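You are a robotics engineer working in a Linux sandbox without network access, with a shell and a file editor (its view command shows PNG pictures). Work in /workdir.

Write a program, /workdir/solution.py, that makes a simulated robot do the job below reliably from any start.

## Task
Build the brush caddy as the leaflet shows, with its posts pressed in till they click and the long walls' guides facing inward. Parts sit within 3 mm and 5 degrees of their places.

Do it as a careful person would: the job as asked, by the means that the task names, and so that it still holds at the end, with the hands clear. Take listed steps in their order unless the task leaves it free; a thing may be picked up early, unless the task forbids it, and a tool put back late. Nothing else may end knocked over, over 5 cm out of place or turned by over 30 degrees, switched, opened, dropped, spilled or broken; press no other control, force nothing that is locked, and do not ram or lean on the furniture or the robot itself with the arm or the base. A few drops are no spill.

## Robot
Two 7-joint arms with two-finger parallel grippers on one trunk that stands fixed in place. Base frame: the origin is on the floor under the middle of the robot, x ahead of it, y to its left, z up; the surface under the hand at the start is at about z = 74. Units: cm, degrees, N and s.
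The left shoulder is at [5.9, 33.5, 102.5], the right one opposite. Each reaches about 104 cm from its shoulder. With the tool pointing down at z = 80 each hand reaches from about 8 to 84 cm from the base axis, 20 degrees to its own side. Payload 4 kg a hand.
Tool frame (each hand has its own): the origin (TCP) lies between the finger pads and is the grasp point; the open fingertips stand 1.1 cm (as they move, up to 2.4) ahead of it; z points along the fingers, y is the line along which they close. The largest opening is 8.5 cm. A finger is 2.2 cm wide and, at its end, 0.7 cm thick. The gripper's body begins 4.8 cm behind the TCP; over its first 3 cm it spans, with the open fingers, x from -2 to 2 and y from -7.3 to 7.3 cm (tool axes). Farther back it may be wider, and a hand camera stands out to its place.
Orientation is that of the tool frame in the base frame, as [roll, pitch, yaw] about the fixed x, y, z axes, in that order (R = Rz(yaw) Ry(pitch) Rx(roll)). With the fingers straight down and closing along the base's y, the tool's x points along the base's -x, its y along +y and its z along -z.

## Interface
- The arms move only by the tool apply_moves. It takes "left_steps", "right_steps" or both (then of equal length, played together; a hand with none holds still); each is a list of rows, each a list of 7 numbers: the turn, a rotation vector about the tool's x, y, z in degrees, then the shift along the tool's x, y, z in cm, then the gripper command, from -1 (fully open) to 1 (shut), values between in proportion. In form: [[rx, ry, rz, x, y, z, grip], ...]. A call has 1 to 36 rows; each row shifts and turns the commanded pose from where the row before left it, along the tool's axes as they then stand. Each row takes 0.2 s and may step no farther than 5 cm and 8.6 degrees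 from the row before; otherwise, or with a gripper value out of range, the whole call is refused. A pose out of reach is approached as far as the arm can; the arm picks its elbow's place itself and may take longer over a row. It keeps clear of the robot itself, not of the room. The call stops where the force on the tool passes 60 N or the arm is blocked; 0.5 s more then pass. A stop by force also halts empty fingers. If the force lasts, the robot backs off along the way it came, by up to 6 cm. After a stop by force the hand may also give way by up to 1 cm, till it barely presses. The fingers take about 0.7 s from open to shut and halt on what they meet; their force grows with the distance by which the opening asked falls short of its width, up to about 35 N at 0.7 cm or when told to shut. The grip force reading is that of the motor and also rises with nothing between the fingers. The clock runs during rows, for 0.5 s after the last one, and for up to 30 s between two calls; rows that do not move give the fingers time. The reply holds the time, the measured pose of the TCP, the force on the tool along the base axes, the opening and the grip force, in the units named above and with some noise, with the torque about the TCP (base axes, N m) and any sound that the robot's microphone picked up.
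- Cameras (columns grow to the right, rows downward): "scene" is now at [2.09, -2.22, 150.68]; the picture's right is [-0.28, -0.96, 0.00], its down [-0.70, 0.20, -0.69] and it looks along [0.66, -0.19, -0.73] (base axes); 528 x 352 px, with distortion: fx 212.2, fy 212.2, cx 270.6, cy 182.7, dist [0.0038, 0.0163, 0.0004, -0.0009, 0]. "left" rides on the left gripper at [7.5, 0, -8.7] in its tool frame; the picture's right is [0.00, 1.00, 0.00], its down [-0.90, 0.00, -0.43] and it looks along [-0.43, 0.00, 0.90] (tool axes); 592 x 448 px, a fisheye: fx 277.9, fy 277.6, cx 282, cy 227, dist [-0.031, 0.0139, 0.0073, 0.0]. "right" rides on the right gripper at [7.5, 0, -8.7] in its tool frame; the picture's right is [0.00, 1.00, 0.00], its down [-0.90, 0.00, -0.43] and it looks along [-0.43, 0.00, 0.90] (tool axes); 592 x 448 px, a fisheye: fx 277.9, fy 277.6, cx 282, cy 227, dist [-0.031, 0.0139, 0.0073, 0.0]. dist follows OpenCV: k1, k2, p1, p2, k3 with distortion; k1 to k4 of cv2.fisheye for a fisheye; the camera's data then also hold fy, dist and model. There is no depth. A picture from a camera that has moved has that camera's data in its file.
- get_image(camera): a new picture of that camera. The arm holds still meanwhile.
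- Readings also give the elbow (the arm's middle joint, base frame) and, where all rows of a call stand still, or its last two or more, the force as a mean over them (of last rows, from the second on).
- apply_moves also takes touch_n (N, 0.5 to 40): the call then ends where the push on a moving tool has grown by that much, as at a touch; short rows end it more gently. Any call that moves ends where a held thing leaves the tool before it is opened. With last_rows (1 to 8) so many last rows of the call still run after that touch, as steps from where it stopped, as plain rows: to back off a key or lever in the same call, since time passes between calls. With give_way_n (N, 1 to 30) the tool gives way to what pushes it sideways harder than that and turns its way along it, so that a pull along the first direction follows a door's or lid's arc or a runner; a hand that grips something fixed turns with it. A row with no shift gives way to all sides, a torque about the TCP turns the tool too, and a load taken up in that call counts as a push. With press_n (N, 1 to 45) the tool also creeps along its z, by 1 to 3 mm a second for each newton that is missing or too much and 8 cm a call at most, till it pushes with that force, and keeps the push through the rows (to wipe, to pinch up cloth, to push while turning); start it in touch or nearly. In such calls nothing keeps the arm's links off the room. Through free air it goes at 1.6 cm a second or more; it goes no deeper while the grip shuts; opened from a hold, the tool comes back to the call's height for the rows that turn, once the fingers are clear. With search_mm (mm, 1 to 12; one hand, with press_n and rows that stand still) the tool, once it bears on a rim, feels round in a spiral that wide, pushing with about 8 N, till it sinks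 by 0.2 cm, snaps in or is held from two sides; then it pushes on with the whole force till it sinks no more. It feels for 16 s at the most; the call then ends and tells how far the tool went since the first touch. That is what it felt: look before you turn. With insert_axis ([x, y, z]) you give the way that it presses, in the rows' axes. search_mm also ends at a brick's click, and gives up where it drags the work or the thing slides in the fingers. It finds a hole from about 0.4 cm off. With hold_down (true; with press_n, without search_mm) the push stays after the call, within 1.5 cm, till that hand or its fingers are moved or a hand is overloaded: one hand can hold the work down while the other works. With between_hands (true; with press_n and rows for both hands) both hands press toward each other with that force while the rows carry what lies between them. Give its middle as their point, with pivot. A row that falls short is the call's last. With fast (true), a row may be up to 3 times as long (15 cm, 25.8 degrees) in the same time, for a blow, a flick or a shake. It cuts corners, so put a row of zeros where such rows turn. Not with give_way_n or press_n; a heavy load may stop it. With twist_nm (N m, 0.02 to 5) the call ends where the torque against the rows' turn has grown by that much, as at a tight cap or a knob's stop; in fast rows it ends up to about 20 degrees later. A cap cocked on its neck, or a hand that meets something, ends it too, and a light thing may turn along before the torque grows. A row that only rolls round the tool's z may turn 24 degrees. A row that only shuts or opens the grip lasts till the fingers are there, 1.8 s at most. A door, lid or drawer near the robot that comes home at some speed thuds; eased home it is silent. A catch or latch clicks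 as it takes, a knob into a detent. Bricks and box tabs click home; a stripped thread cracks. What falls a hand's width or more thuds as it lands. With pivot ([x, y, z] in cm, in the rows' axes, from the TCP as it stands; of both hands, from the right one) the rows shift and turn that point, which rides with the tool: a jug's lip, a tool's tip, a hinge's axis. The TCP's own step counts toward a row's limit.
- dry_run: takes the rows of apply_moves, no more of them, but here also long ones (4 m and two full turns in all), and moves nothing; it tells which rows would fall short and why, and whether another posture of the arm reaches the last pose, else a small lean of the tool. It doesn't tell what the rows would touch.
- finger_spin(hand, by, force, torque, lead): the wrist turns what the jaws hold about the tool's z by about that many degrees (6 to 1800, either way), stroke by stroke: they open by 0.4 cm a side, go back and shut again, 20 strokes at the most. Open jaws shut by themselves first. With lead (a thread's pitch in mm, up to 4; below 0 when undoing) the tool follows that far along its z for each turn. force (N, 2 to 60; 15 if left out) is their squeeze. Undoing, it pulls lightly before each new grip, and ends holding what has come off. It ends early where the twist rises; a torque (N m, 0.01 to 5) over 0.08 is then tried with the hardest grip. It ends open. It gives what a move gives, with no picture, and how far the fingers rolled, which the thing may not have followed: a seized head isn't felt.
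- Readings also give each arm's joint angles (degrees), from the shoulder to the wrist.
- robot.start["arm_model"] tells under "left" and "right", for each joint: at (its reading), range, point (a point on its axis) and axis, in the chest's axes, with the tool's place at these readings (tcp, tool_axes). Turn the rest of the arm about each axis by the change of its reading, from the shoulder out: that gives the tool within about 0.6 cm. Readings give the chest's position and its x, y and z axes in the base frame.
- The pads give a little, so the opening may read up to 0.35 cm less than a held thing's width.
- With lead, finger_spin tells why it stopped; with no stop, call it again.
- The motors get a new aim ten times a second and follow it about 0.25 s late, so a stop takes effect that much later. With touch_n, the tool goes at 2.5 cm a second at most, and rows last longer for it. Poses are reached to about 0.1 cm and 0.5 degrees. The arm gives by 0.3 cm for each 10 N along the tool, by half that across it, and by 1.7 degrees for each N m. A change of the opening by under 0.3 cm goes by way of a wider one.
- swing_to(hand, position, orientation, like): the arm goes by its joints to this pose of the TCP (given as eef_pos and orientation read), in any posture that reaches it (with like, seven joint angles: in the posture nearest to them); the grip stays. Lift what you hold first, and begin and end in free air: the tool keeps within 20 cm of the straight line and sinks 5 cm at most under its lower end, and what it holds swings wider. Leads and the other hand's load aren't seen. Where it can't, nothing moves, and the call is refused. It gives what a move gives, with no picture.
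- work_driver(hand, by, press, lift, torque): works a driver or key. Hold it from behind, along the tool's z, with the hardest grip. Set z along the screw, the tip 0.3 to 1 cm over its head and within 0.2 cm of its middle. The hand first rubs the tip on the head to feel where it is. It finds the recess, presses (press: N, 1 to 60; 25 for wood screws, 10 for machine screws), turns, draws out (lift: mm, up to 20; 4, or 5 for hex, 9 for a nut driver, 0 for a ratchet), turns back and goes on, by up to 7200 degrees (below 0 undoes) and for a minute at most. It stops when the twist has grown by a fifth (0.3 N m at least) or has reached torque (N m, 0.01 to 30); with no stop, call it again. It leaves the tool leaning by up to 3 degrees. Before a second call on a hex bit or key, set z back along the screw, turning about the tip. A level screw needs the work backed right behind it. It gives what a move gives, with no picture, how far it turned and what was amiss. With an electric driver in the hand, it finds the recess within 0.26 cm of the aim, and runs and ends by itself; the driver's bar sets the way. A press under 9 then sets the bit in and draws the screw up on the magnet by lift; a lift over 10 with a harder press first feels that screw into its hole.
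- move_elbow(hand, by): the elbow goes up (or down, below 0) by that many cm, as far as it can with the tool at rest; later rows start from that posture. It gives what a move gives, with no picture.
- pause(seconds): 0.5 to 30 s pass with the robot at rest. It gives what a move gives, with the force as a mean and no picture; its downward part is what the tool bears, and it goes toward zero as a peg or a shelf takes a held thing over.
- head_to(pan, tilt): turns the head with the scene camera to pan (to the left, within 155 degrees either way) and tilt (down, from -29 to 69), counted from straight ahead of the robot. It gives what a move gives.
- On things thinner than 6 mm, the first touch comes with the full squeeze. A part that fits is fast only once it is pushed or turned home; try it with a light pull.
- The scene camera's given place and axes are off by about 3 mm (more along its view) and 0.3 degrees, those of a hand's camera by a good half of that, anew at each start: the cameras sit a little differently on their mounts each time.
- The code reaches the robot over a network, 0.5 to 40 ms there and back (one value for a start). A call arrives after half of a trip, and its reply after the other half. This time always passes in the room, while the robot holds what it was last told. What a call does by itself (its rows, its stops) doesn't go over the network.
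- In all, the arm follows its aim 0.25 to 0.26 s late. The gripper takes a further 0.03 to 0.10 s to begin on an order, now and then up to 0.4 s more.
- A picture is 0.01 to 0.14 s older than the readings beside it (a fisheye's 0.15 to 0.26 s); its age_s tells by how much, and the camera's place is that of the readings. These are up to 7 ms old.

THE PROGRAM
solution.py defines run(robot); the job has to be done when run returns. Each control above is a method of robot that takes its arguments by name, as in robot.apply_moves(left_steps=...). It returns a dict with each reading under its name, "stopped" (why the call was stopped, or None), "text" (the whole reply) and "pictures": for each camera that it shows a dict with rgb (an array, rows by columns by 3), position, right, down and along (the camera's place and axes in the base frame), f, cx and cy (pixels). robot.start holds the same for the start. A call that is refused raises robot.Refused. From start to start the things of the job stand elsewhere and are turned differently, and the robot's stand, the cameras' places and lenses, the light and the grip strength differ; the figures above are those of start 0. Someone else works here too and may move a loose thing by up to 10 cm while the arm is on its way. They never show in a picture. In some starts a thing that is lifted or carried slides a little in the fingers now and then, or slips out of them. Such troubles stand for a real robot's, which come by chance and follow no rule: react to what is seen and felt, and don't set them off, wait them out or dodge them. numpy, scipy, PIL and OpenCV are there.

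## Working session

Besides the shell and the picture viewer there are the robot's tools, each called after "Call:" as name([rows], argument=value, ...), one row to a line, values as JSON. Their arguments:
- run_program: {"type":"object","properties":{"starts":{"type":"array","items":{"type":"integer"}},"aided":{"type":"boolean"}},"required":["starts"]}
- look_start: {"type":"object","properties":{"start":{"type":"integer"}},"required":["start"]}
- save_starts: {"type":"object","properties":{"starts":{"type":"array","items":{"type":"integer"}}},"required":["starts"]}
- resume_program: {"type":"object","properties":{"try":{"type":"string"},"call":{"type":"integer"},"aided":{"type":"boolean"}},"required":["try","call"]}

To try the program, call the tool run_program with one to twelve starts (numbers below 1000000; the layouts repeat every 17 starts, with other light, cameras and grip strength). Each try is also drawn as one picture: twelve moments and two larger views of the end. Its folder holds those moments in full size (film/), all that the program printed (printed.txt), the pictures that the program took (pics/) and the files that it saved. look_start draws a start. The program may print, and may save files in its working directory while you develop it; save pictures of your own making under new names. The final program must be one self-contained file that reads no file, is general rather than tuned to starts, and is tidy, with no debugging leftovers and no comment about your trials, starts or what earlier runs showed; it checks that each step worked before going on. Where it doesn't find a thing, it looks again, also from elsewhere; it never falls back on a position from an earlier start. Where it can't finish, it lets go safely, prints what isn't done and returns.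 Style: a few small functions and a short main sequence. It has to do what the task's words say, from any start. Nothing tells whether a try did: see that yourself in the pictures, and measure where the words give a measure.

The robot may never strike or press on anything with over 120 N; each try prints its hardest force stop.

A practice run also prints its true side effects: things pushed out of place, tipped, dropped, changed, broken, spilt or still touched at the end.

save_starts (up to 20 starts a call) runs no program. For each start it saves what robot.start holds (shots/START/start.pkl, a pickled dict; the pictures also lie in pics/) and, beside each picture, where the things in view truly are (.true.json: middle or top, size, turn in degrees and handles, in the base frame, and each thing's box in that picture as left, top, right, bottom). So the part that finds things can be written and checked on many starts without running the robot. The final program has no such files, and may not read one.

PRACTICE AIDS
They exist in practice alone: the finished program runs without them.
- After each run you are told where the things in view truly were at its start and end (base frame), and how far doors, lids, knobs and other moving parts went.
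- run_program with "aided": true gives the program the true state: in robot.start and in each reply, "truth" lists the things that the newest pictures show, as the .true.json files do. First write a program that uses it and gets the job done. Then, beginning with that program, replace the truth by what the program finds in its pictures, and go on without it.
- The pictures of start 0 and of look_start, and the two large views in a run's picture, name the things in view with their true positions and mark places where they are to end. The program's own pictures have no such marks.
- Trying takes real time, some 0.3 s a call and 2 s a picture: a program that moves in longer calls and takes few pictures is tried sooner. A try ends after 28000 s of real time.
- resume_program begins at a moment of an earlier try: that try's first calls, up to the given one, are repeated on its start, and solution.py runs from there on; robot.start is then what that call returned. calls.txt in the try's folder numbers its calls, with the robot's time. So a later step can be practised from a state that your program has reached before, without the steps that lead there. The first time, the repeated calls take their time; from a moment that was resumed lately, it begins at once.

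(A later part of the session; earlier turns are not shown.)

```bash
cd /workdir; cat src/b_see.py
```

```text
# ---------------------------------------------------------------- seeing

# Weights of red, green and blue by which each colour stands out from whatever lies behind it.
CONTRAST = {"dark": (-0.1, -0.3, -0.1), "grey": (0, 0, 1), "teal": (-1, 0.5, 0.5), "orange": (0.6, 0, -0.7)}
PROFILE_STEP = 0.5
SURE = 0.55  # the share of its outline by which a part counts as seen


class View:
    """A hand camera's picture, its colours scaled so that the green table top reads (1, 1, 1)."""

    def __init__(self, picture, hand, grippers):
        self.lens, self.hand, self.grippers = picture, hand, grippers
        self.given = frame(picture["position"])
        self.given[:3, :3] = np.transpose([picture[axis] for axis in ("right", "down", "along")])
        rgb = np.asarray(picture["rgb"], np.float32)
        r, g, b = rgb.transpose(2, 0, 1)
        table = (g > 1.04 * r) & (g > 1.02 * b) & (r > 0.6 * g) & (g > 50)
        self.rgb = rgb / (np.median(rgb[table], 0) if table.mean() > 0.01 else np.float32([115, 137, 118]))
        self.levels = {colour: self.rgb @ np.float32(weights) for colour, weights in CONTRAST.items()}
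        r, g, b = cv2.GaussianBlur(self.rgb, (0, 0), 0.7).transpose(2, 0, 1)
        green = cv2.erode(np.uint8((abs(r - g) < 0.11 * g) & (abs(b - g) < 0.14 * g) & (g > 0.4)), np.ones((9, 9)))
        self.table = np.zeros_like(green)
        if green.any():
            cv2.fillConvexPoly(self.table, cv2.convexHull(cv2.findNonZero(green)), 1)
        self.masks = {"dark": (g < 0.68) & (r > 1.02 * g) & (r < 1.6 * g) & (b > 0.9 * g) & (self.table > 0),
                      "grey": (b > 0.85) & (b > 1.1 * g) & (b > r) & (r > 0.95 * g),
                      "teal": (r < 0.72 * g) & (b > 0.95 * g),
                      "orange": (r > 1.65 * g) & (b < 0.75 * g) & (g > 0.3)}

    @property
    def pose(self):
        return self.given @ self.hand.mount

    def project(self, points):
        x, y, z = np.moveaxis(place(inv(self.pose), points), -1, 0)
        radius = np.hypot(x, y) + 1e-9
        angle = np.arctan2(radius, z)
        scale = angle * np.polyval([*self.lens["dist"][::-1], 1], angle ** 2) / radius
        return np.stack([x * scale * self.lens["f"] + self.lens["cx"],
                         y * scale * self.lens["fy"] + self.lens["cy"]], -1)

    def shows(self, points, others, alike=()):
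        """Which points lie in the picture, neither behind one of the others nor before one of the alike."""
        pixel = self.project(points)
        seen = ((pixel > 4) & (pixel < np.array(self.rgb.shape[1::-1]) - 5)).all(1)
        seen &= norm(pixel - (self.lens["cx"], self.lens["cy"]), axis=1) < self.lens["f"]
        for pose, boxes, behind in ([(*gripper, 0) for gripper in self.grippers]
                                    + [(part.pose, part.shape.boxes, 2 * (part in alike)) for part in others]):
            back = inv(pose)
            seen[seen] = ~crossed(boxes, place(back, points[seen]), place(back, self.pose[:3, 3]), 0.1, behind)
        return seen


def outline(view, part, scene):
    """The visible points of a part's outline: places, pixels, outward normals in the picture."""
    shape, eye = part.shape, place(inv(part.pose), view.pose[:3, 3])
    point, a, b, radius = np.split(shape.edges, [3, 6, 9], axis=1)
    ray, along = unit(eye - point), np.cross(a, b)
    front_a, front_b = (ray * a).sum(1) > 0, (ray * b).sum(1) > 0
    out = np.cross(along, ray)
    keep = np.where(shape.is_lip, ray[:, 2] * a[:, 2] > 0.4, front_a != front_b) & (norm(out, axis=1) > 0.3)
    out = unit(out) * np.sign((out * np.where(shape.is_lip[:, None], b, a + b)).sum(1, keepdims=True))
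    point = point + radius * (out - a - b)
    keep &= shape.is_lip | ~crossed(shape.boxes, point + 0.06 * out, eye, -0.3 * shape.boxes[:, 6], behind=1)
    keep &= (place(part.pose, point)[:, 2] > BOARDS) | (not part.stands)
    fallen = shape.upright and not part.stands
    alike = [other for other in scene if other.shape.colour == shape.colour and (other.stands or fallen)]
    keep[keep] = view.shows(place(part.pose, point[keep]), scene - {part}, alike)
    point, along, out = (place(part.pose, p[keep]) for p in (point, point + 0.01 * along, point + 0.01 * out))
    pixel = view.project(point)
    normal = unit(view.project(along) - pixel)[:, ::-1] * (1, -1)
    normal *= np.sign(((view.project(out) - pixel) * normal).sum(1, keepdims=True))
    return point, pixel, normal


def edge_profiles(view, part, pixel, normal, offsets):
    """For each pixel, the strength of the part's edge at these offsets along its normal."""
    spots = (pixel[:, None, None] + offsets[:, None, None] * normal[:, None, None]
             + np.arange(-2, 3)[:, None] * (normal[:, ::-1] * (1, -1))[:, None, None])
    level = np.median(map_coordinates(view.levels[part.shape.colour], [spots[..., 1], spots[..., 0]],
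                                      order=1, mode="nearest"), 2)
    return -gaussian_filter1d(level, 0.8 / PROFILE_STEP, order=1, mode="nearest") / PROFILE_STEP


def by_motion(pose, points, slope):
    """Pixels moved for each cm and degree that the points move along and about the pose's axes."""
    slope = slope @ pose[:3, :3]
    return np.hstack([slope, np.radians(np.cross(place(inv(pose), points), slope))])


def best_guess(motion, strength, offsets):
    """The step, in units of its expected spread, that lays most points on edges."""
    random, best = np.random.default_rng(0), np.zeros((1, motion.shape[1]))
    support = np.clip(strength, 0, None) / (abs(strength) + 0.05)
    for spread in (1, 0.5, 0.25, 0.12, 0.06):
        blur = max(0.5, 0.4 * spread * np.median(norm(motion, axis=1)))
        smooth = gaussian_filter1d(support, blur / PROFILE_STEP, mode="constant")
        smooth[:, [0, -1]] = 0
        steps = np.vstack([best, best[random.integers(len(best), size=1200)]
                           + spread * random.normal(size=(1200, motion.shape[1]))])
        index = np.clip(np.rint((steps @ motion.T - offsets[0]) / PROFILE_STEP), 0, len(offsets) - 1)
        score = smooth[np.arange(len(smooth)), index.astype(int)].mean(1)
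        best = steps[np.argsort(-score * np.exp(-0.01 * (steps ** 2).sum(1)))[:12]]
    return best[0]


def nearest_edges(strength, offsets):
    """For each point the offset of the edge that it belongs to, and a weight for that edge."""
    before, here, after = strength[:, :-2], strength[:, 1:-1], strength[:, 2:]
    peaks = np.where((here >= before) & (here > after) & (here > 0.015), here, 0)
    pick = np.arange(len(peaks)), (peaks * np.exp(-(2 * offsets[1:-1] / offsets[-1]) ** 2)).argmax(1)
    bend = np.minimum(before - 2 * here + after, -1e-9)[pick]
    offset = offsets[1:-1][pick[1]] + PROFILE_STEP * np.clip((before - after)[pick] / (2 * bend), -1, 1)
    return offset, np.minimum(peaks[pick] / 0.04, 1)


def measure(parts, axes, view, scene, calibrate, offsets):
    """For each outline point: how it moves with the parts and the cameras, and its edge profile."""
    motion, strength = [], []
    for part in parts:
        point, pixel, normal = outline(view, part, {*scene, *parts})
        slope = np.stack([((view.project(point + 0.01 * axis) - pixel) * normal).sum(1) / 0.01
                          for axis in np.eye(3)], 1)
        motion.append(np.hstack([by_motion(axes, point, slope)] + [
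            -by_motion(view.pose, point, slope) * (hand is view.hand) for hand in calibrate]))
        strength.append(edge_profiles(view, part, pixel, normal, offsets))
    return np.vstack(motion), np.vstack(strength)


def solve(motion, offset, weight, tolerances, so_far):
    """The least-squares step for these offsets, with less and less regard for those that stray."""
    step = np.zeros(len(so_far))
    for tolerance in tolerances:
        weighted = motion.T * weight / (1 + ((offset - motion @ step) / tolerance) ** 2)
        step = np.linalg.solve(weighted @ motion + np.eye(len(step)), weighted @ offset - so_far)
    return step


def fit(parts, views, spread, scene=(), about=np.eye(4), calibrate=()):
    """Moves the parts, as one body, onto their outlines in the pictures.

    spread: the expected error along and about the axes of about, a pose relative to the first part.
    The cameras of the hands in calibrate are corrected at the same time.
    """
    spread = np.r_[spread, [0.3, 0.3, 0.4, 0.3, 0.3, 0.3] * len(calibrate)]
    total = np.zeros(len(spread))
    for reach in (24, 4, 3, 3):
        axes, offsets = parts[0].pose @ about, np.arange(-reach, reach + 0.1, PROFILE_STEP)
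        measured = [measure(parts, axes, view, scene, calibrate, offsets) for view in views]
        motion, strength = map(np.vstack, zip(*measured))
        if len(motion) < 12:
            return
        if reach <= 4:
            step = solve(motion * spread, *nearest_edges(strength, offsets), (reach / 3, 0.6, 0.4, 0.4), total)
        elif calibrate:
            guesses = [own * spread @ best_guess(own * spread, edges, offsets) for own, edges in measured if len(own)]
            step = solve(motion * spread, np.concatenate(guesses), 1, (20, 4, 2, 1, 1), total)
        else:
            step = best_guess(motion * spread, strength, offsets)
        total += step
        steps = (step * spread).reshape(-1, 6)
        shift_all(parts, axes @ from_step(steps[0]) @ inv(axes))
        for hand, change in zip(calibrate, steps[1:]):
            hand.mount = hand.mount @ from_step(change)


def agreement(parts, views, scene=()):
    """The share of the parts' outlines that lies on edges in the pictures."""
    offsets = np.arange(-3, 3.1, PROFILE_STEP)
    strength = [edge_profiles(view, part, *outline(view, part, {*scene, *parts})[1:], offsets)
                for view, part in product(views, parts)]
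    offset, weight = nearest_edges(np.vstack(strength), offsets)
    return (weight * (abs(offset) < 1)).sum() / (len(weight) + 8)


GRID = 0.3
GRID_X, GRID_Y = np.arange(26, 94, GRID), np.arange(-70, 62, GRID)


def colour_map(views, colours, heights, others):
    """How often each spot over the table shows one of the colours, leaving out the other parts."""
    spots = np.stack(np.meshgrid(GRID_X, GRID_Y, np.mean(heights)), -1).reshape(-1, 3)
    hits, looks = np.zeros((2, len(GRID_Y), len(GRID_X)), np.float32)
    for view in views:
        seen = view.shows(spots, others).reshape(hits.shape)
        mask = np.float32(np.any([view.masks[colour] for colour in colours], 0))
        for z in heights:
            pixel = view.project(spots + (0, 0, z - np.mean(heights))).reshape(*hits.shape, 2)
            hits += seen * cv2.remap(mask, pixel.astype(np.float32), None, cv2.INTER_LINEAR)
            looks += seen
    return hits / (looks + 0.2), looks > 0


def footprint(parts, yaw):
    """A pattern that is positive on the turned parts and negative just around them."""
    cover = np.zeros((101, 101), np.uint8)
    turn = frame(yaw=yaw) @ frame(-middle(parts))
    for part in parts:
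        for solid in part.shape.boxes:
            corners = place(turn @ part.pose, lattice([solid], 2))
            hull = cv2.convexHull(np.int32((corners[:, :2] / GRID + 50) * 16))
            cv2.fillConvexPoly(cover, hull, 1, shift=4)
    ring = cv2.dilate(cover, cv2.getStructuringElement(cv2.MORPH_ELLIPSE, (11, 11))) - cover
    return np.float32(cover / cover.sum() - ring / ring.sum())


def candidates(parts, views, yaws, others, count):
    """The changes of pose that lay the parts on the best patches of their colour."""
    top = parts[0].corners[:, 2].max()
    heights = np.linspace(top - 6.5, top - 1.5, 4) if parts[0].stands else [top]
    shares, seen = colour_map(views, {part.shape.colour for part in parts}, heights, others)
    scores = np.array([cv2.filter2D(shares, -1, footprint(parts, yaw)) for yaw in yaws]) * seen
    changes = []
    for _ in range(count):
        turn, row, column = np.unravel_index(scores.argmax(), scores.shape)
        if scores.max() > 0.12:
            changes.append(frame((GRID_X[column], GRID_Y[row], 0), yaws[turn]) @ frame(-middle(parts)))
        scores[:, max(row - 8, 0):row + 9, max(column - 8, 0):column + 9] = 0
    return changes


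CELL, FIRST_CELL, CELLS = 0.4, np.array([28, -68, TABLE]), (150, 320, 34)


def colour_volume(views, colour, others):
    """Which cells over the table show the colour in most views: clearly, and if only before a like part."""
    def votes(view, points):
        return map_coordinates((view.masks[colour] - 0.6) * view.table, view.project(points).T[::-1], order=1)

    cells = FIRST_CELL + CELL * np.indices(CELLS).reshape(3, -1).T
    filled = np.array([sum(votes(view, cells) > 0 for view in views) > 1] * 2)
    cells = cells[filled[0]]
    for layer, alike in zip(filled, ([part for part in others if part.shape.colour == colour], [])):
        layer[layer] = sum(votes(view, cells) * view.shows(cells, others, alike) for view in views) > 0.45
    return filled.reshape(2, *CELLS)


def poses_in(volume, shape):
    """Poses at which the shape lies within the volume's largest patches, each from rounds of random trials."""
    random, count, labels = np.random.default_rng(0), 2500, label(volume[0])[0]
    clearly, perhaps = (distance_transform_edt(~layer, CELL) for layer in volume)
    distance, sizes = np.minimum(clearly, perhaps + 0.1).clip(max=3), np.bincount(labels[labels > 0])
    for patch in np.repeat([i for i in np.argsort(-sizes)[:4] if sizes[i] > 60], 2):
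        points = random.permutation(0.93 * (lattice(shape.boxes, 4) - shape.centre))[:80] / CELL
        at = random.choice(np.argwhere(labels == patch), count)
        turn = Rotation.from_quat(random.normal(size=(count, 4)))
        for spread in (1.2, 1, 0.8, 0.6, 0.4, 0.3, 0.2, 0.1, 0):
            cells = at[:, :, None] + turn.as_matrix() @ points.T
            misfit = map_coordinates(distance, cells.transpose(1, 0, 2), order=1, cval=3).mean(1)
            best = np.resize(misfit.argsort()[:30], count)
            at = at[best] + spread / CELL * random.normal(size=(count, 3))
            turn = Rotation.from_rotvec(0.22 * spread * random.normal(size=(count, 3))) * turn[best]
        pose = from_step(np.r_[FIRST_CELL + CELL * at[0], turn[0].as_rotvec(degrees=True)])
        yield from (pose @ frame(roll=roll) @ frame(-shape.centre) for roll in (0, 180))


def guides_shown(pose, views, others):
    """Above 0 if a long wall at this pose shows guides up to its top edge, below 0 if it is plain there."""
    line, stripes = place(pose, [(x, 0.2, 8.05) for x in np.linspace(-0.9, 0.9, 13)]), []
    for view in views:
        if unit(view.pose[:3, 3] - line[6]) @ pose[:3, 1] > 0.4 and view.shows(line, others).all():
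            green = map_coordinates(view.rgb[..., 1], view.project(line).T[::-1], order=1)
            stripes.append(abs(np.diff(green, 2)).mean() / green.mean() - 0.033)
    return sum(stripes) / (len(stripes) + 0.5)


def is_reversed(part, views, scene):
    """Whether this is a long wall that has its guides on the other face than its pose says."""
    own, other = (guides_shown(part.pose @ frame(yaw=turn), views, set(scene) - {part}) for turn in (0, 180))
    return part.shape is LONG_WALL and own < other - 0.01


def fit_best(parts, views, changes, spread, scene=(), about=np.eye(4), least=SURE):
    """Fits the parts from several first guesses and keeps the best, if any agrees well enough."""
    best, others = None, set(scene) - set(parts)
    for trial in [[Part(part.shape, change @ part.pose) for part in parts] for change in changes]:
        fit(trial, views, spread, others, about)
        share = agreement(trial, views, others)
        if share > least:
            best, least = trial, share + 0.01
    if best:
        shift_all(parts, best[0].pose @ inv(parts[0].pose))
    return bool(best)
```

```bash
cd /workdir; cat src/c_move.py; cat dev/hooks.py
```

```text
# ---------------------------------------------------------------- moving

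DOWN = frame(pitch=180)
UPPER_ARM, FOREARM, WRIST_TO_TCP, WIDE_OPEN = 42.0, 31.4, 30.9, 8.5
SLOW, TOUCH = 0.15, 6
ELBOW_UP = [0, 20, -20, 90, 10, 72]


def tool(at, yaw, tilt=0):
    return frame(at, yaw, -tilt) @ DOWN


def aimed(at, yaw, tilt, distance):
    """The tool pose from which the hand's camera looks at a point."""
    return tool(at, yaw, tilt) @ frame(np.multiply((0.43, 0, -0.9), distance) - (7.5, 0, -8.7))


def lean_and_yaw(pose):
    """A tool pose as seven numbers: place, lean from straight down (a rotation vector), yaw."""
    lean = unit(np.cross(pose[:3, 2], (0, 0, 1))) * np.degrees(np.arccos(np.clip(-pose[2, 2], -1, 1)))
    return np.r_[pose[:3, 3], lean, heading(from_step(np.r_[0, 0, 0, -lean]) @ pose)]


def wrapped(angle):
    return (angle + 180) % 360 - 180


class Hand:
    def __init__(self, name, side):
        self.name, self.side, self.shoulder = name, side, np.array([5.9, 33.5 * side, 102.5])
        self.pose, self.width, self.twist = np.eye(4), WIDE_OPEN, 0
        self.mount, self.opening = np.eye(4), WIDE_OPEN
        self.load = self.grip = self.slot = None

    def posture(self, pose):
        """The arm at a tool pose, elbow up: its reach and bearing, the wrist's bend and twist."""
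        span = place(pose, (0, 0, -WRIST_TO_TCP)) - self.shoulder
        along = min((UPPER_ARM ** 2 - FOREARM ** 2 + span @ span) / (2 * norm(span)), UPPER_ARM)
        up = unit(np.cross(span, np.cross((0, 0.2 * self.side, 1), span)))
        elbow = along * unit(span) + np.sqrt(UPPER_ARM ** 2 - along ** 2) * up
        x, y, z = unit(span - elbow) @ pose[:3, :3]
        return norm(span), *np.degrees([np.arctan2(span[1], span[0]), np.arccos(z), -self.side * np.arctan2(y, x)])

    def strain(self, pose):
        """Near 0 for an easy pose, 10 and more for one at the arm's limits."""
        reach, _, bend, twist = self.posture(pose)
        excess = [(reach - 67) / 1.7, (35 - bend) / 5, (bend - 100) / 4, (abs(twist) - 145) / 7]
        return (np.clip(excess, 0, None) ** 2).sum()

    def higher(self, pose):
        """A pose a little higher that takes no more reach."""
        span = place(pose, (0, 0, -WRIST_TO_TCP)) - self.shoulder
        return raised(pose, 4.2, unit(np.cross(span, np.cross((0, 0, 1), span))))

    def course(self, goal, far):
        """The ends of a move; a far one turns the way round that the wrist allows."""
        start, end = lean_and_yaw(self.pose), lean_and_yaw(goal)
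        turn = wrapped(end[6] - start[6])
        if far:
            _, bearing, _, twist = self.posture(goal)
            needed = bearing - self.posture(self.pose)[1] - self.side * (twist - self.twist)
            turn += 360 * round((needed - turn) / 360)
        end[6] = start[6] + turn
        return start, end

    def rows(self, start, end, count, far):
        poses = [from_step(at[:6]) @ tool((0, 0, 0), at[6]) for at in np.linspace(start, end, count + 1)]
        if far:
            poses = [poses[0], *map(self.higher, poses), poses[-1]]
        return [self.row(to_step(inv(before) @ after)) for before, after in zip(poses, poses[1:])]

    def row(self, step=np.zeros(6)):
        return [*step[3:].tolist(), *step[:3].tolist(), float(1 - 2 * self.opening / WIDE_OPEN)]

    def holds(self):
        return self.width > 0.12 and abs(self.width - self.grip.width) < 0.45

    def bringing(self, pose):
        """The tool pose that brings the load to this pose."""
        return pose @ inv(self.load.pose) @ self.pose


class Rig:
    """The robot, with the latest readings."""

    def __init__(self, robot):
        self.robot, self.hands = robot, (Hand("left", 1), Hand("right", -1))
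        self.sounds = ""
        self.read(robot.start)

    def other(self, hand):
        return self.hands[hand is self.hands[0]]

    def holder(self):
        return next((hand for hand in self.hands if hand.load), None)

    def read(self, reply):
        for hand in self.hands:
            pose = frame(reply[f"{hand.name}_eef_pos"], *reply[f"{hand.name}_orientation"][::-1])
            if hand.load:
                shift_all([hand.load], pose @ inv(hand.pose))
            hand.pose, hand.width = pose, reply[f"{hand.name}_width"]
            hand.twist = reply[f"{hand.name}_joint angles"][6]
        self.sounds += str(reply.get("heard", ""))
        return reply

    def send(self, rows, **options):
        """Plays each hand's rows until they end or the robot stops."""
        for first in range(0, max(map(len, rows.values())), 36):
            steps = {f"{hand.name}_steps": own[first:first + 36] for hand, own in rows.items()}
            reply = self.read(self.robot.apply_moves(**steps, **options))
            hand = self.holder()
            if hand and not hand.holds():
                lost, hand.load, hand.opening = hand.load, None, WIDE_OPEN
                raise Trouble(f"the {lost.shape.name} slipped out")
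            if reply["stopped"]:
                break
        return reply

    def move(self, goals, step=4.0, far=False, **options):
        """Moves the hands to their goals, by at most step a row: straight, or if far in a flat arch."""
        courses = {hand: hand.course(goal, far) for hand, goal in goals.items()}
        count = 1 + int(max(max(norm(way[:3]) / step, (norm(way[3:6]) + abs(way[6])) / 8.4)
                            for way in (end - start for start, end in courses.values())))
        return self.send({hand: hand.rows(*course, count, far) for hand, course in courses.items()}, **options)

    def swing(self, hand, goal):
        """Goes by the joints, in the posture with the elbow up; stays put if there is no way."""
        angles = Rotation.from_matrix(goal[:3, :3]).as_euler("xyz", degrees=True)
        with suppress(self.robot.Refused):
            self.read(self.robot.swing_to(hand=hand.name, position=goal[:3, 3].tolist(), orientation=angles.tolist(),
                                          like=ELBOW_UP + [float(hand.posture(goal)[3])]))

    def travel(self, goals):
        """Moves the hands through the free air over the parts."""
        self.move(goals, far=True)
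        for hand, goal in goals.items():
            if not near(hand.pose, goal, 1.5, 4):
                self.swing(hand, goal)

    def feel(self, hand, goal, step, force=TOUCH):
        """Moves straight to the goal; returns whether it got there without a touch."""
        return not self.move({hand: goal}, step, touch_n=force)["stopped"] and near(hand.pose, goal, 1, 3)

    def sink(self, hand, by, step, force=TOUCH):
        return self.feel(hand, raised(hand.pose, -by), step, force)

    def creep(self, hand, goal, up=(0, 0, 1)):
        """Comes down to the goal, slowly at the end, since the arm is true only in slow moves."""
        return (self.feel(hand, raised(goal, 2.2, up), 0.5)
                and self.feel(hand, raised(hand.pose, -1.2, up), SLOW)
                and self.feel(hand, goal, SLOW))

    def fingers(self, hand, opening):
        hand.opening = opening
        return self.send({hand: [hand.row()]})

    def look(self, *hands):
        self.read(self.robot.pause(seconds=0.5))
        grippers = [(hand.pose, hand_boxes(hand.width)) for hand in self.hands]
        return [View(self.robot.get_image(camera=hand.name)["pictures"][hand.name], hand, grippers)
                for hand in hands or self.hands]


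# ======== dev hooks
import pickle, time, base64, traceback
np.set_printoptions(precision=2, suppress=True, linewidth=200)
_L = dict(n=0, shots=[], t=0, rig=None, truth=None)
_print = print
def print(*a):
    with open('log.txt', 'a') as f: _print(*a, file=f)
def _st(T): return np.r_[T[:3, 3], Rotation.from_matrix(T[:3, :3]).as_euler('xyz', degrees=True)]
class _Robot:
    def __init__(s, r): s.r = r; s.start = r.start; s.Refused = r.Refused
    def __getattr__(s, name):
        def call(**kw):
            _L['n'] += 1
            r = getattr(s.r, name)(**kw)
            _L['t'] = r.get('t', _L['t'])
            if r.get('truth'): _L['truth'] = r['truth']
            if name in ('apply_moves', 'swing_to'):
                hs = [h for h in ('left', 'right') if h + '_steps' in kw or kw.get('hand') == h]
                o = {k: v for k, v in kw.items() if not k.endswith('_steps') and k not in ('insert_axis', 'position', 'orientation', 'like')}
                ex = {k: v for k, v in r.items() if k not in ('text', 'pictures', 'truth', 't', 'stopped') and not k.startswith(('left', 'right', 'chest', 'head'))}
                tx = [l for l in r['text'].split('\n') if l and not l.startswith(('left', 'right', 'chest', 'head', 't:', 'truth'))]
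                print(f"   #{_L['n']} t{_L['t']}", name[:5], [len(kw.get(h + '_steps', [])) for h in hs], o or '', *[f"{h[0]} {r[h+'_eef_pos']} F{r[h+'_ft_force']} w{r[h+'_width']}" for h in hs], (r['stopped'] or '')[:70], {k:v for k,v in ex.items() if not k.startswith('stopped')} or '', [l[:160] for l in tx if not l.startswith('stopped')] or '')
            return r
        return call
_look = Rig.look
def _look2(self, *hs):
    v = _look(self, *hs)
    _L['shots'].append(dict(n=_L['n'], pics=[x.lens for x in v], grippers=v[0].grippers, mounts=[x.hand.mount for x in v], names=[x.hand.name for x in v], truth=_L['truth'],
                            parts=[(p.shape.name, p.pose) for p in _L.get('all', [])]))
    print(f"   look {len(_L['shots'])-1} (#{_L['n']})")
    return v
Rig.look = _look2
def _wrap(name, show):
    f = globals()[name]
    def g(*a, **k):
        t = time.process_time(); r = f(*a, **k); show(r, time.process_time() - t, *a, **k); return r
    globals()[name] = g
_wrap('search', lambda r, t, parts, *a, **k: print('  search', parts[0].shape.name, len(parts), r, _st(parts[0].pose), round(t, 1)))
_wrap('search_fallen', lambda r, t, part, views, scene, *a: print('  near', part.shape.name, r, round(agreement([part], views, scene), 2), _st(part.pose), round(t, 1)))
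_wrap('lower', lambda r, t, rig, hand, goal: print('down', to_step(inv(goal) @ hand.load.pose), r))
_wrap('seated', lambda r, t, rig, bench, part, *a: print('placed', r))
_grasp = grasp
def grasp(rig, hand, part, grip):
    print('  grip', hand.name, _st(grip.pose @ DOWN), grip.width, np.array(hand.posture(part.pose @ grip.pose)))
    return _grasp(rig, hand, part, grip)
_fit = fit
def fit(parts, views, spread, scene=(), about=np.eye(4), calibrate=()):
    before = parts[0].pose
    _fit(parts, views, spread, scene, about, calibrate)
    if traceback.extract_stack()[-2].name != 'fit_best':
        print('  fit', parts[0].shape.name, len(parts), _st(parts[0].pose), 'moved', to_step(inv(before) @ parts[0].pose), np.array([agreement(parts, [v], scene) for v in views]))
_wrap('fit_best', lambda r, t, parts, views, changes, spread, scene=(), *a, **k: not traceback.extract_stack()[-3].name.startswith('search') and parts[0].pose[0, 3] > 20 and print('  best', parts[0].shape.name, len(changes), r, round(agreement(parts, views, scene), 2), _st(parts[0].pose), np.array([agreement(parts, [v], scene) for v in views[:2]]), round(t, 1)))
_DROPS = {}; _GO_ON = False
_pick_up = pick_up
def pick_up(rig, bench, part, slot):
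    _pick_up(rig, bench, part, slot)
    d = _DROPS.pop(_L['k'], None)
    if d is not None:
        hand = rig.holder()
        start, end = hand.course(hand.bringing(aloft(part.shape, bench.base.pose @ hand.slot)), True)
        way = end - start
        rows = hand.rows(start, end, 1 + int(max(norm(way[:3]) / 4, (norm(way[3:6]) + abs(way[6])) / 8.4)), True)
        if d == 'r': d = _L['rng'].uniform()
        if d == 'e': d = _L['rng'].uniform(0.55, 0.99)
        k = int(d * len(rows)); rows = rows[:k + 5]
        for row in rows[k:]: row[6] = 1 - 2 * min(hand.grip.width + 1.5, 8.5) / 8.5
        print('DROP', k, len(rows))
        rig.send({hand: rows})
_SHIFTS = {}
def _shift(parts):
    r = _L['rng']; a = r.uniform(0, 6.3); d = r.uniform(1, 10); m = frame(middle(parts))
    shift_all(parts, frame((d * np.cos(a), d * np.sin(a), 0)) @ m @ frame(yaw=r.uniform(-25, 25)) @ inv(m)); print('SHIFT', parts[0].shape.name, round(d, 1))
_install = install
def install(rig, bench, shape, slot):
    k = _L['k'] = [i for i, s in enumerate(STEPS) if s[1] is slot][0]
    _L['all'] = [p for g in [bench.caddy] + bench.groups for p in g]
    if k >= _STOP: raise SystemExit
    print(f"STEP {k} {shape.name} after call {_L['n']}")
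    pickle.dump(dict(n=_L['n'], k=k, caddy=[(p.shape.name, p.pose) for p in bench.caddy], groups=[[(p.shape.name, p.pose) for p in g] for g in bench.groups], hands=[(h.mount, h.opening) for h in rig.hands]), open(f'state{k}.pkl', 'wb'))
    if _SHIFTS.get(k) == 'base': _shift(bench.caddy)
    if _SHIFTS.get(k) == 'group': _shift([g for g in bench.groups if any(p.shape is shape for p in g)][0])
    try: return _install(rig, bench, shape, slot)
    except Trouble as t:
        if not _GO_ON: raise
        print('FAILED', t); lost = bench.groups.pop()[0]; lost.shape = Shape('lost ' + lost.shape.name, lost.shape.colour, lost.shape.boxes)
        if lost.found: bench.groups.insert(0, [lost])
_run = run
def run(robot):
    robot = _Robot(robot); _L['rng'] = np.random.default_rng(int(100 * abs(robot.start['left_eef_pos'][0])))
    try:
        if _STATE:
            S = pickle.loads(base64.b64decode(_STATE)); rig = Rig(robot); _L['n'] = _CALL or S['n']
            shapes = {s.name: s for s in [BASE, *HANDLING]}
            caddy, *groups = ([Part(shapes[n], T) for n, T in g] for g in [S['caddy']] + S['groups'])
            bench = Bench(caddy[0]); bench.caddy, bench.groups = caddy, groups
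            for p in caddy + sum(groups, []): p.found = True
            for h, (m, o) in zip(rig.hands, S['hands']): h.mount, h.opening = m, 8.5
            for shape, slot in STEPS[S['k']:]: install(rig, bench, shape, slot)
        else: _run(robot)
    except SystemExit: pass
    except Exception: print(traceback.format_exc()); _print(traceback.format_exc()[-300:])
    finally: pickle.dump(_L['shots'], open('shots.pkl', 'wb'))
```

```bash
cd /workdir; cat src/d_job.py
```

```text
# ---------------------------------------------------------------- choosing grips and viewpoints

CLEAR = 87.3  # a height above all the parts
GAP = 1.7  # how much wider than a part the fingers open
TILTS = (0, 12, -12, 24, -24, 34, -34)
PANELS = (LONG_WALL, END_WALL, DIVIDER)

# Where and how deep a part is gripped, how it may be turned in its slot, and how high it enters.
Handling = namedtuple("Handling", "spots yaws width depth turns entry")
HANDLING = {
    GRATE: Handling([(x, 0, 0) for x in (0, -2, 2, -4, 4)], (0, 180), 4.9, 1.2, (0, 180), 1.0),
    POST: Handling([(0, 0, 9)], (0, 90, 180, 270), 2.0, 3.6, (0, 90, 180, 270), 1.0),
    LONG_WALL: Handling([(0, 0.25, 8.6)], (0, 180), 0.9, 3.4, (0,), 9.0),
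    END_WALL: Handling([(0, 0, 8.6)], (0, 180), 0.4, 3.4, (0, 180), 9.0),
    DIVIDER: Handling([(0, 0, 7.7)], (0, 180), 0.4, 3.4, (0, 180), 7.8),
    RIM: Handling([(2 * sx, 4.1 * sy, 0) for sx, sy in product(SIGNS, SIGNS)], (0, 180), 2.0, 1.3, (0, 180), 1.0)}

# Where a fallen part can be pinched: the spot, the axis along which the fingers close, the width.
PINCHES = {
    GRATE: [((4 * s, 0, -0.9), 1, 4.9) for s in SIGNS] + [((4, 1.8 * s, -0.9), 2, 1.8) for s in SIGNS],
    POST: [((0, 0, 2.5), axis, 2.0) for axis in (0, 1)],
    LONG_WALL: [((0, 0.45, 2.6), 0, 1.1)] + [((5.5 * s, 0, 3), 1, 0.4) for s in SIGNS]
    + [((5 * s, -0.15, 4.3), 2, 8.6) for s in SIGNS],
    END_WALL: [((0, 0, 2), 0, 6.6)] + [((2 * s, 0, 2), 1, 0.4) for s in SIGNS],
    DIVIDER: [((0, 0, 1.7), 0, 7.2)] + [((2.3 * s, 0, 1.7), 1, 0.4) for s in SIGNS],
    RIM: [(spot, 2, 0.8) for s in SIGNS for spot in ((0, 4.1 * s, -0.4), (7.5 * s, 0, -0.4))]
    + [((0, 4.1 * s, -0.6), 1, 2.0) for s in SIGNS]}

# The tool's pose relative to the part, and its way back in its own axes.
Grip = namedtuple("Grip", "pose back width effort")


def grips(shape):
    """The ways to hold a part from above, for setting it in."""
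    how = HANDLING[shape]
    rolls = (0, 10, -10, 20, -20) if shape is GRATE else (0,)
    for spot, roll, yaw, tilt in product(how.spots, rolls, how.yaws, TILTS):
        centre = raised(frame(spot), abs(tilt) / 60 - how.depth / 2 - max(abs(roll) - 10, 0) / 12)
        pose = tool((0, 0, 0), yaw, tilt) @ frame((0, 0, how.depth / 2 - fingertip(how.width)))
        yield Grip(centre @ frame(roll=roll) @ pose, pose[2, :3], how.width,
                   (tilt / 15) ** 2 + (roll / 8) ** 2 + abs(spot[0]) / 2)


def pinches(part):
    """The ways to pinch a fallen part from above, leaving its top free for the other hand."""
    up = part.pose[2, :3]
    for (spot, axis, width), sign, tilt in product(PINCHES[part.shape], SIGNS, TILTS):
        if abs(up[axis]) < 0.75 and up[1] * spot[1] > -0.1:
            y, pose = sign * np.eye(3)[axis], frame(spot)
            x = unit(np.cross(up, y))
            pose[:3, :3] = np.transpose([x, y, np.cross(x, y)])
            pose = pose @ frame(pitch=tilt) @ frame((0, 0, 0.8 - fingertip(width)))
            yield Grip(pose, np.array([0, 0, -1]), width, (tilt / 10) ** 2 + 20 * up[axis] ** 2 + x[2] - up @ spot)


def aloft(shape, pose):
    """The pose straight above this one at which the part clears all others."""
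    return raised(pose, CLEAR - Part(shape, pose).corners[:, 2].min())


def obstacles(scene, part):
    return np.vstack([place(other.pose, other.shape.edges[:, :3]) for other in scene if other is not part])


def clash(pose, grip, points):
    """Near 0 if the gripper comes to this pose well clear of the points, 10 and more if it meets them."""
    points = place(inv(pose), points[norm(points - pose[:3, 3], axis=1) < 20])
    boxes = hand_boxes(min(grip.width + GAP, WIDE_OPEN))
    depth = max(depth_in(boxes, points - by * grip.back).max(initial=-9) for by in (0, 2, 4))
    return 30 * max(depth + 0.6, 0) ** 2


def taking(hand, part, grip, points):
    """How hard it is for the hand to take the part with this grip."""
    pose, above = part.pose @ grip.pose, aloft(part.shape, part.pose) @ grip.pose
    missed = sum(near(pose, other, 1.5, 6) for other in part.missed)
    return grip.effort + hand.strain(pose) + hand.strain(above) / 2 + clash(pose, grip, points) + 15 * missed


def setting(hand, shape, grip, goal, points):
    """How hard it is to set a part in with this grip, and the turn in its slot that makes it easiest."""
    def cost(pose):
        above = aloft(shape, pose) @ grip.pose
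        return hand.strain(pose @ grip.pose) + hand.strain(above) + clash(pose @ grip.pose, grip, points)

    return min((cost(goal @ frame(yaw=turn)), turn) for turn in HANDLING[shape].turns)


def choose_grip(options, part, goal, points):
    """Of the options (cost, hand, grip), the hand and grip that suit the goal best, and the turn there."""
    best, choice = np.inf, None
    for cost, hand, grip in sorted(options, key=lambda option: option[0]):
        if cost < best:
            more, turn = setting(hand, part.shape, grip, goal, points)
            if cost + more < best:
                best, choice = cost + more, (hand, grip, frame(yaw=turn))
    return choice


def meeting(giver, taker, grip):
    """The pose of the giver's load at which the other hand can best take it with this grip."""
    def cost(hand, pose):
        wrist = place(pose, (0, 0, -WRIST_TO_TCP))
        return hand.strain(pose) + (max(118 - wrist[2], 0) / 8) ** 2 + (max(18 - hand.side * wrist[1], 0) / 6) ** 2

    turns = Rotation.from_quat(np.random.default_rng(0).normal(size=(3000, 4))).as_rotvec(degrees=True)
    poses = [from_step(np.r_[52, 0, 99, turn]) @ frame(-giver.load.shape.centre) for turn in turns]
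    return min(poses, key=lambda pose: cost(giver, giver.bringing(pose)) + cost(taker, pose @ grip.pose))


def crowding(pose, other_pose):
    """Near 0 while the two grippers keep well apart, 10 and more when they come close."""
    boxes = hand_boxes(WIDE_OPEN)
    return max(depth_in(boxes, place(inv(pose) @ other_pose, lattice(boxes, 3))).max() + 6, 0) ** 2


def viewpoint(hand, spot, other_poses):
    """A pose from which this hand sees the spot from the side, clear of the other hand."""
    options = [(aimed((*spot[:2], CLEAR), yaw * hand.side, 35, distance), distance / 5 + abs(yaw - 280) / 30)
               for yaw, distance in product((255, 270, 285, 300), (34, 38, 43, 49, 56))]
    return min(options, key=lambda option: option[1] + hand.strain(option[0])
               + sum(crowding(option[0], pose) for pose in other_poses))[0]


def showing(hand, hover):
    """The pose near hover that turns a held panel's face to the other hand."""
    corners, twist = place(inv(hand.pose), hand.load.corners), hand.posture(hover)[3]
    poses = [hover @ frame(yaw=turn) for turn in (0, 25, -25, 50, -50, 75, -75)]
    poses = [raised(pose, CLEAR - place(pose, corners)[:, 2].min()) for pose in poses]
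    return min(poses, key=lambda pose: hand.strain(pose) + 6 * max(0.85 - abs(pose[1, 1]), 0)
               + ((hand.posture(pose)[3] - twist) / 85) ** 2)


def parked(hand, spot):
    """A pose at the hand's own side, well away from the other hand at the spot."""
    y = hand.side * np.clip(hand.side * spot[1] + 35, 25, 65)
    return tool((45, y, 108), 285 * hand.side, 20)


# ---------------------------------------------------------------- finding the parts

BASE_TOP = 75.55
SURVEY = [((45, 22, 105), 15), ((62, 28, 103), 25), ((56, 42, 103), 25), ((38, 30, 106), 25)]

# How far a first guess may be off, along and about three axes.
ON_TABLE = (0.5, 0.5, 0.002, 0.002, 0.002, 2)
LEANING = (0.7, 0.5, 0.6, 4, 5, 4)
FALLEN = (0.8, 0.8, 0.8, 6, 6, 6)
IN_HAND = (0.3, 0.05, 0.4, 1, 2.5, 0.3)
IN_PLACE = (0.15, 0.15, 0.3, 1, 1, 1)


class Bench:
    """What stands on the table: the caddy as far as it is built, and the loose parts in their groups."""

    def __init__(self, base):
        self.base, self.caddy = base, [base]
        self.groups = [[Part(RIM, frame((0, 0, 77.4)))],
                       [Part(POST, frame((0, 6 * i, 75.6))) for i in range(4)],
                       [Part(LONG_WALL, frame((x, 0, 74.6), 90)) for x in (0, 5.5)]
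                       + [Part(END_WALL, frame((-5.95, 5.8 * s, 74.6), 90)) for s in SIGNS],
                       [Part(DIVIDER, frame((0, 0, 74.6)))],
                       [Part(GRATE, frame((0, 0, 76.6)))]]

    def scene(self):
        """All the parts whose place is known."""
        return [part for parts in [self.caddy] + self.groups for part in parts if part.found]

    def single_out(self, shape):
        """The nearest loose part of this shape, which from now on is a group of its own."""
        part = min((part for parts in self.groups for part in parts if part.shape is shape),
                   key=lambda part: norm(part.pose[:2, 3]))
        self.groups = [[other for other in parts if other is not part] for parts in self.groups if parts != [part]]
        self.groups.append([part])
        return part

    def add_to_caddy(self, part, slot):
        self.groups.remove([part])
        self.caddy.append(part)
        part.pose = self.base.pose @ slot


def locate(parts, views, scene, least=SURE):
    """Measures parts that stand about where they were; returns whether they do."""
    level = inv(parts[0].pose) @ frame(middle(parts))
    return fit_best(parts, views, [np.eye(4)], ON_TABLE, scene, level, least)


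def search(parts, views, scene, least=SURE):
    """Looks all over the table for parts that stand together; returns whether they were found."""
    others, mixed = set(scene) - set(parts), len({part.shape for part in parts}) > 1
    turn = 180 if mixed and parts[0].stands else 90
    changes = candidates(parts, views, np.arange(-turn, turn, 3), others, 3)
    if parts[0].shape is not GRATE:
        return fit_best(parts, views, changes, ON_TABLE, others, least=least)
    flat = frame((*parts[0].pose[:2, 3], 76.6), heading(parts[0].pose))
    changes = [change @ flat @ frame((x, 0, 0), roll=roll) @ inv(parts[0].pose)
               for change, x, roll in product(changes, (-0.6, 0.6), (-17, 0, 17))]
    return fit_best(parts, views, changes, LEANING, others)


def search_fallen(part, views, scene, least=SURE):
    """Looks all over the table for a part, however it lies; returns whether it was found."""
    last, centre, others = part.pose, frame(part.shape.centre * (0, 0, 1)), set(scene) - {part}
    guesses = [last, *poses_in(colour_volume(views, part.shape.colour, others), part.shape)]
    trial = Part(part.shape, np.eye(4))
    if not fit_best([trial], views, guesses, FALLEN, others, centre, 0.35):
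        return False

    def doubt(pose):
        """Parts fall on their foot and topple, which tells ends apart that look alike."""
        tumble = norm(pose[:3, 3] - (*last[:2, 3], TABLE)) + norm(to_step(inv(last) @ pose)[3:]) / 20
        return tumble - 1000 * guides_shown(pose, views, others) * (part.shape is LONG_WALL)

    flips = [trial.pose @ centre @ frame((0, 0, 0), *angles) @ inv(centre) for angles in [(0, 0, 0), *180 * np.eye(3)]]
    changes = [pose @ inv(last) for pose in sorted(flips, key=doubt)[:4 if part.shape in (GRATE, POST) else 1]]
    return fit_best([part], views, changes, np.divide(FALLEN, 2), others, centre, least)


def survey(rig, stops):
    views = []
    for (x, y, z), yaw in stops:
        rig.travel({hand: tool((x, y * hand.side, z), yaw * hand.side, 5) for hand in rig.hands})
        views += rig.look()
    return views


def look_round(rig, spot):
    """Pictures of the spot from all the sides that the nearer hand reaches."""
    spot = np.clip(spot, (35, -55, 78), (72, 55, 78))
    hand, views = rig.hands[int(spot[1] < 0)], []
    for pose in sorted((aimed(spot, yaw, 8, 30) for yaw in range(0, 360, 60)), key=lambda pose: hand.posture(pose)[3]):
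        if hand.strain(pose) < 8:
            rig.travel({hand: pose, rig.other(hand): parked(rig.other(hand), spot)})
            views += rig.look(hand)
    return views


def find_base(rig):
    """Finds the base and, on it, sets both cameras right. Returns it with the pictures taken."""
    for stops in (SURVEY[:2], SURVEY, SURVEY):
        base, views = Part(BASE, frame((0, 0, BASE_TOP))), survey(rig, stops)
        if not search([base], views, (), 0.3):
            continue
        x, y = base.pose[:2, 3]
        rig.travel({hand: tool((x - 2, y + 17 * hand.side, 94), 170 * hand.side) for hand in rig.hands})
        views += rig.look()
        rig.travel({hand: aimed((x, y, 88), 285 * hand.side, 35, 35) for hand in rig.hands})
        views += rig.look()
        fit([base], views, ON_TABLE, calibrate=rig.hands)
        if min(agreement([base], pair) for pair in (views[:2], views[-4:-2], views[-2:])) > 0.45:
            return base, views
        for hand in rig.hands:
            hand.mount = np.eye(4)
    raise Trouble("the base was not found")


def take_stock(rig, bench, views):
    """Finds the caddy and each group of loose parts in the views, where they were or elsewhere."""
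    held = [[hand.load] for hand in rig.hands]
    missing = [parts for parts in [bench.caddy] + bench.groups if parts not in held]
    for find in (locate, search):
        for parts in missing:
            found = find(parts, views, bench.scene())
            for part in parts:
                part.found = found
        missing = [parts for parts in missing if not parts[0].found]


def look_again(rig, bench, part):
    """Looks over the whole table, and closely at the part unless it is held. Returns the pictures."""
    views = survey(rig, SURVEY)
    take_stock(rig, bench, views)
    if not rig.holder():
        views += look_round(rig, part.pose[:3, 3])
        if not part.found and search_fallen(part, views, bench.scene(), 0.4):
            views += look_round(rig, part.pose[:3, 3])
        part.found = search_fallen(part, views, bench.scene()) or part.found
    for missing in (bench.base, part):
        if not missing.found:
            raise Trouble(f"the {missing.shape.name} was not found")
    return views


def measure_load(hand, views, scene):
    """Finds how the part sits in the fingers, where it may have slid, rolled or swung."""
    part, slides = hand.load, [frame((0, 0, -by)) for by in (0, -0.7, 1, 2, 3)]
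    if part.shape is GRATE:
        slides += [hand.pose @ frame(roll=roll) @ inv(hand.pose) for roll in (-20, -10, 10, 20)]
    if hand.slot is None:
        pinch = hand.pose @ frame((0, 0, fingertip(hand.width) - 0.8))
        slides += [pinch @ frame(pitch=pitch) @ inv(pinch) for pitch in range(-105, 106, 14)]
    return any(fit_best([part], views, slides, np.multiply(IN_HAND, wider), scene, inv(part.pose) @ hand.pose, least)
               for wider, least in ((1, SURE), (4, SURE), (1, 0.4)))


# ---------------------------------------------------------------- the job

STEPS = ([(GRATE, frame((0, 0, 0.8)))]
         + [(POST, frame(corner)) for corner in CORNERS]
         + [(LONG_WALL, frame((0, -3.9 * s, 0), 90 - 90 * s)) for s in SIGNS]
         + [(END_WALL, frame((7.4 * s, 0, 0), 90)) for s in SIGNS]
         + [(DIVIDER, frame((0, 0, 0.8), 90)), (RIM, frame((0, 0, 9.8)))])
OFFSETS = [(0, 0), (0, 0)] + [0.15 * AROUND[3 * i % 8] for i in range(8)]


def grasp(rig, hand, part, grip):
    """Closes the fingers on the part, which then rides with this hand alone."""
    goal, hand.grip = part.pose @ grip.pose, grip
    up = goal[:3, :3] @ grip.back
    rig.move({hand: raised(goal, 5.5, up)}, step=3)
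    rig.creep(hand, goal, up)
    if grip.width > WIDE_OPEN:  # the soft pads ease over a plate that is a hair wider than the opening
        rig.feel(hand, goal, SLOW, 15)
    rig.fingers(hand, 0)
    if not hand.holds():
        part.missed.append(goal)
        let_go(rig, hand)
        raise Trouble(f"the {part.shape.name} was not gripped")
    part.pose = hand.pose @ frame(place(inv(hand.pose), goal[:3, 3]) * (1, 0, 1)) @ inv(grip.pose)
    hand.load, rig.other(hand).load = part, None


def let_go(rig, hand):
    """Opens the fingers and draws them back, clear of all parts."""
    hand.load = None
    rig.fingers(hand, min(hand.grip.width + GAP, WIDE_OPEN))
    rig.move({hand: hand.pose @ frame(4.6 * hand.grip.back)}, step=1.5)
    hand.opening = WIDE_OPEN
    rig.move({hand: hand.pose @ frame(8 * hand.grip.back)}, step=3)


def pick_up(rig, bench, part, slot):
    """Lifts the part: ready for its slot if it is upright enough, else in a pinch."""
    points, goal, fallen = obstacles(bench.scene(), part), bench.base.pose @ slot, part.pose[2, 2] < 0.57
    options = [(taking(hand, part, grip, points) + max(-hand.side * (part.pose - goal)[1, 3], 0) / 5, hand, grip)
               for hand, grip in product(rig.hands, pinches(part) if fallen else grips(part.shape))]
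    if fallen:
        (_, hand, grip), turn = min(options, key=lambda option: option[0]), None
    else:
        hand, grip, turn = choose_grip(options, part, goal, points)
    hand.opening, hand.slot = min(grip.width + GAP, WIDE_OPEN), None if fallen else slot @ turn
    rig.travel({hand: aloft(part.shape, part.pose) @ grip.pose,
                rig.other(hand): parked(rig.other(hand), part.pose[:3, 3])})
    if not locate([part], rig.look(hand), bench.scene(), SURE if part.pose[2, 2] > 0.99 else 0.45):
        raise Trouble(f"the {part.shape.name} is not where it was")
    part.rest = part.pose
    grasp(rig, hand, part, grip)
    rig.move({hand: raised(hand.pose, 2.5)}, step=1)
    rig.move({hand: hand.bringing(raised(aloft(part.shape, part.pose), 6 * fallen))}, step=3)


def put_back(rig, hand, pose):
    """Sets the load, if there still is one, down where it was taken from."""
    if hand.load:
        with suppress(Trouble):
            rig.travel({hand: hand.bringing(aloft(hand.load.shape, pose)),
                        rig.other(hand): parked(rig.other(hand), pose[:3, 3])})
            rig.creep(hand, hand.bringing(pose))
        let_go(rig, hand)


def meet(rig, bench, giver, slot):
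    """Brings the other hand before the giver's load; returns the grip with which it is to take it."""
    part, taker = giver.load, rig.other(giver)
    gripper = place(giver.pose, lattice(hand_boxes(giver.width + GAP), 5))
    options = [(grip.effort + clash(part.pose @ grip.pose, grip, gripper), taker, grip) for grip in grips(part.shape)]
    _, grip, turn = choose_grip(options, part, bench.base.pose @ slot, obstacles(bench.scene(), part))
    pose = meeting(giver, taker, grip)
    taker.opening, taker.slot = grip.width + GAP, slot @ turn
    rig.travel({giver: giver.bringing(pose), taker: pose @ grip.pose @ frame(14 * grip.back)})
    return grip


def hand_over(rig, bench, giver, slot):
    """Passes a pinched part to the other hand, which takes it ready for its slot."""
    part = giver.load
    for _ in range(3):
        grip, expected = meet(rig, bench, giver, slot), part.pose
        measure_load(giver, rig.look(), bench.scene())
        if near(part.pose, expected, 3, 12):
            break
    try:
        grasp(rig, rig.other(giver), part, grip)
        let_go(rig, giver)
    finally:
        put_back(rig, giver, part.rest)


def take_aim(rig, bench, hand):
    """Holds the part over its slot while both cameras measure it and the caddy."""
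    part, other, goal = hand.load, rig.other(hand), bench.base.pose @ hand.slot
    hover = hand.bringing(aloft(part.shape, goal))
    shown = showing(hand, hover) if part.shape in PANELS else hover
    rig.travel({hand: shown, other: viewpoint(other, goal[:3, 3], [shown, hover, hand.bringing(goal)])})
    views = rig.look()
    measure_load(hand, views, bench.scene())
    if not locate(bench.caddy, views, bench.scene()):
        raise Trouble("the base is not where it was")
    rig.move({hand: hand.bringing(aloft(part.shape, bench.base.pose @ hand.slot))})


def lower(rig, hand, goal):
    """Lowers the load into its place, a post till it clicks; returns whether it went in."""
    part, entry = hand.load, HANDLING[hand.load.shape].entry
    rig.sounds = ""
    free = rig.creep(hand, hand.bringing(raised(goal, entry + 0.3)))
    free = free and rig.sink(hand, 1.1 if part.shape is POST else 1.4, SLOW)
    if free and entry > 2:
        rig.sink(hand, part.pose[2, 3] - goal[2, 3] + 0.4, 0.4)
    inside = part.pose[2, 3] - goal[2, 3] < 0.7
    if part.shape is not POST:
        return inside or place(hand.pose, lattice(hand_boxes(hand.width), 2))[:, 2].min() < BASE_TOP + 0.2
    for force in (10, 25):
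        if inside and (force < 20 or "snap" not in rig.sounds):
            rig.sink(hand, 1.3, SLOW, force)
    return "snap" in rig.sounds


def put_in(rig, bench, hand):
    """Sets the load into its slot, aiming afresh after each touch on the way."""
    for offset in OFFSETS:
        take_aim(rig, bench, hand)
        height = hand.pose[2, 3]
        if lower(rig, hand, bench.base.pose @ hand.slot @ frame((*offset, 0))):
            return let_go(rig, hand)
        rig.move({hand: raised(hand.pose, height - hand.pose[2, 3])}, step=2)
    raise Trouble(f"the {hand.load.shape.name} does not go in")


def seated(rig, bench, part, slot, views):
    """Whether the part is home: a post by its click, any other part as the pictures show it."""
    if rig.holder() or part.shape is POST:
        return not rig.holder() and rig.sounds.rfind("snap") > rig.sounds.rfind("pop")
    locate(bench.caddy, views, bench.scene())
    seen, others = Part(part.shape, bench.base.pose @ slot), set(bench.scene()) - {part}
    shown = fit_best([seen], views, [np.eye(4), frame((0, 0, 0.8))], IN_PLACE, others)
    return (shown and near(seen.pose, bench.base.pose @ slot, 0.35, 4) and not is_reversed(seen, views, others)
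            and norm(seen.corners.mean(0) - part.corners.mean(0)) < 2.5)


def attempt(rig, bench, part, slot, again):
    """One try at a part, from wherever it now is; returns whether it is home."""
    if again and seated(rig, bench, part, slot, look_again(rig, bench, part)):
        return True
    if not rig.holder():
        pick_up(rig, bench, part, slot)
    if rig.holder().slot is None:
        hand_over(rig, bench, rig.holder(), slot)
    put_in(rig, bench, rig.holder())
    return seated(rig, bench, part, slot, [] if part.shape is POST else rig.look())


def install(rig, bench, shape, slot):
    """Sets a part of this shape into the slot, looking again after whatever goes wrong."""
    part = bench.single_out(shape)
    origin, rig.sounds = part.pose, ""
    for count in range(6):
        try:
            if attempt(rig, bench, part, slot, count > 0 or not part.found):
                return bench.add_to_caddy(part, slot)
        except (Trouble, rig.robot.Refused) as trouble:
            print(f"Looking again, since {trouble}.")
    for hand in rig.hands:
        put_back(rig, hand, origin)
    raise Trouble(f"the {shape.name} could not be set in")


def get_ready(rig):
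    """Brings both arms into a working posture and finds all the parts."""
    (x, y, z), yaw = SURVEY[0]
    for hand in rig.hands:
        rig.swing(hand, tool((x, y * hand.side, z), yaw * hand.side, 5))
    base, views = find_base(rig)
    bench = Bench(base)
    take_stock(rig, bench, views)
    for part in bench.scene():
        if is_reversed(part, views, bench.scene()):
            part.pose = part.pose @ frame(yaw=180)
    return bench


def run(robot):
    rig, to_do = Rig(robot), list(STEPS)
    try:
        bench = get_ready(rig)
        while to_do:
            install(rig, bench, *to_do[0])
            del to_do[0]
        print("The caddy is built.")
    except Trouble as trouble:
        print(f"Stopped, since {trouble}. Not set in:", ", ".join(shape.name for shape, _ in to_do))
    rig.travel({hand: parked(hand, (0, 0)) for hand in rig.hands})
```

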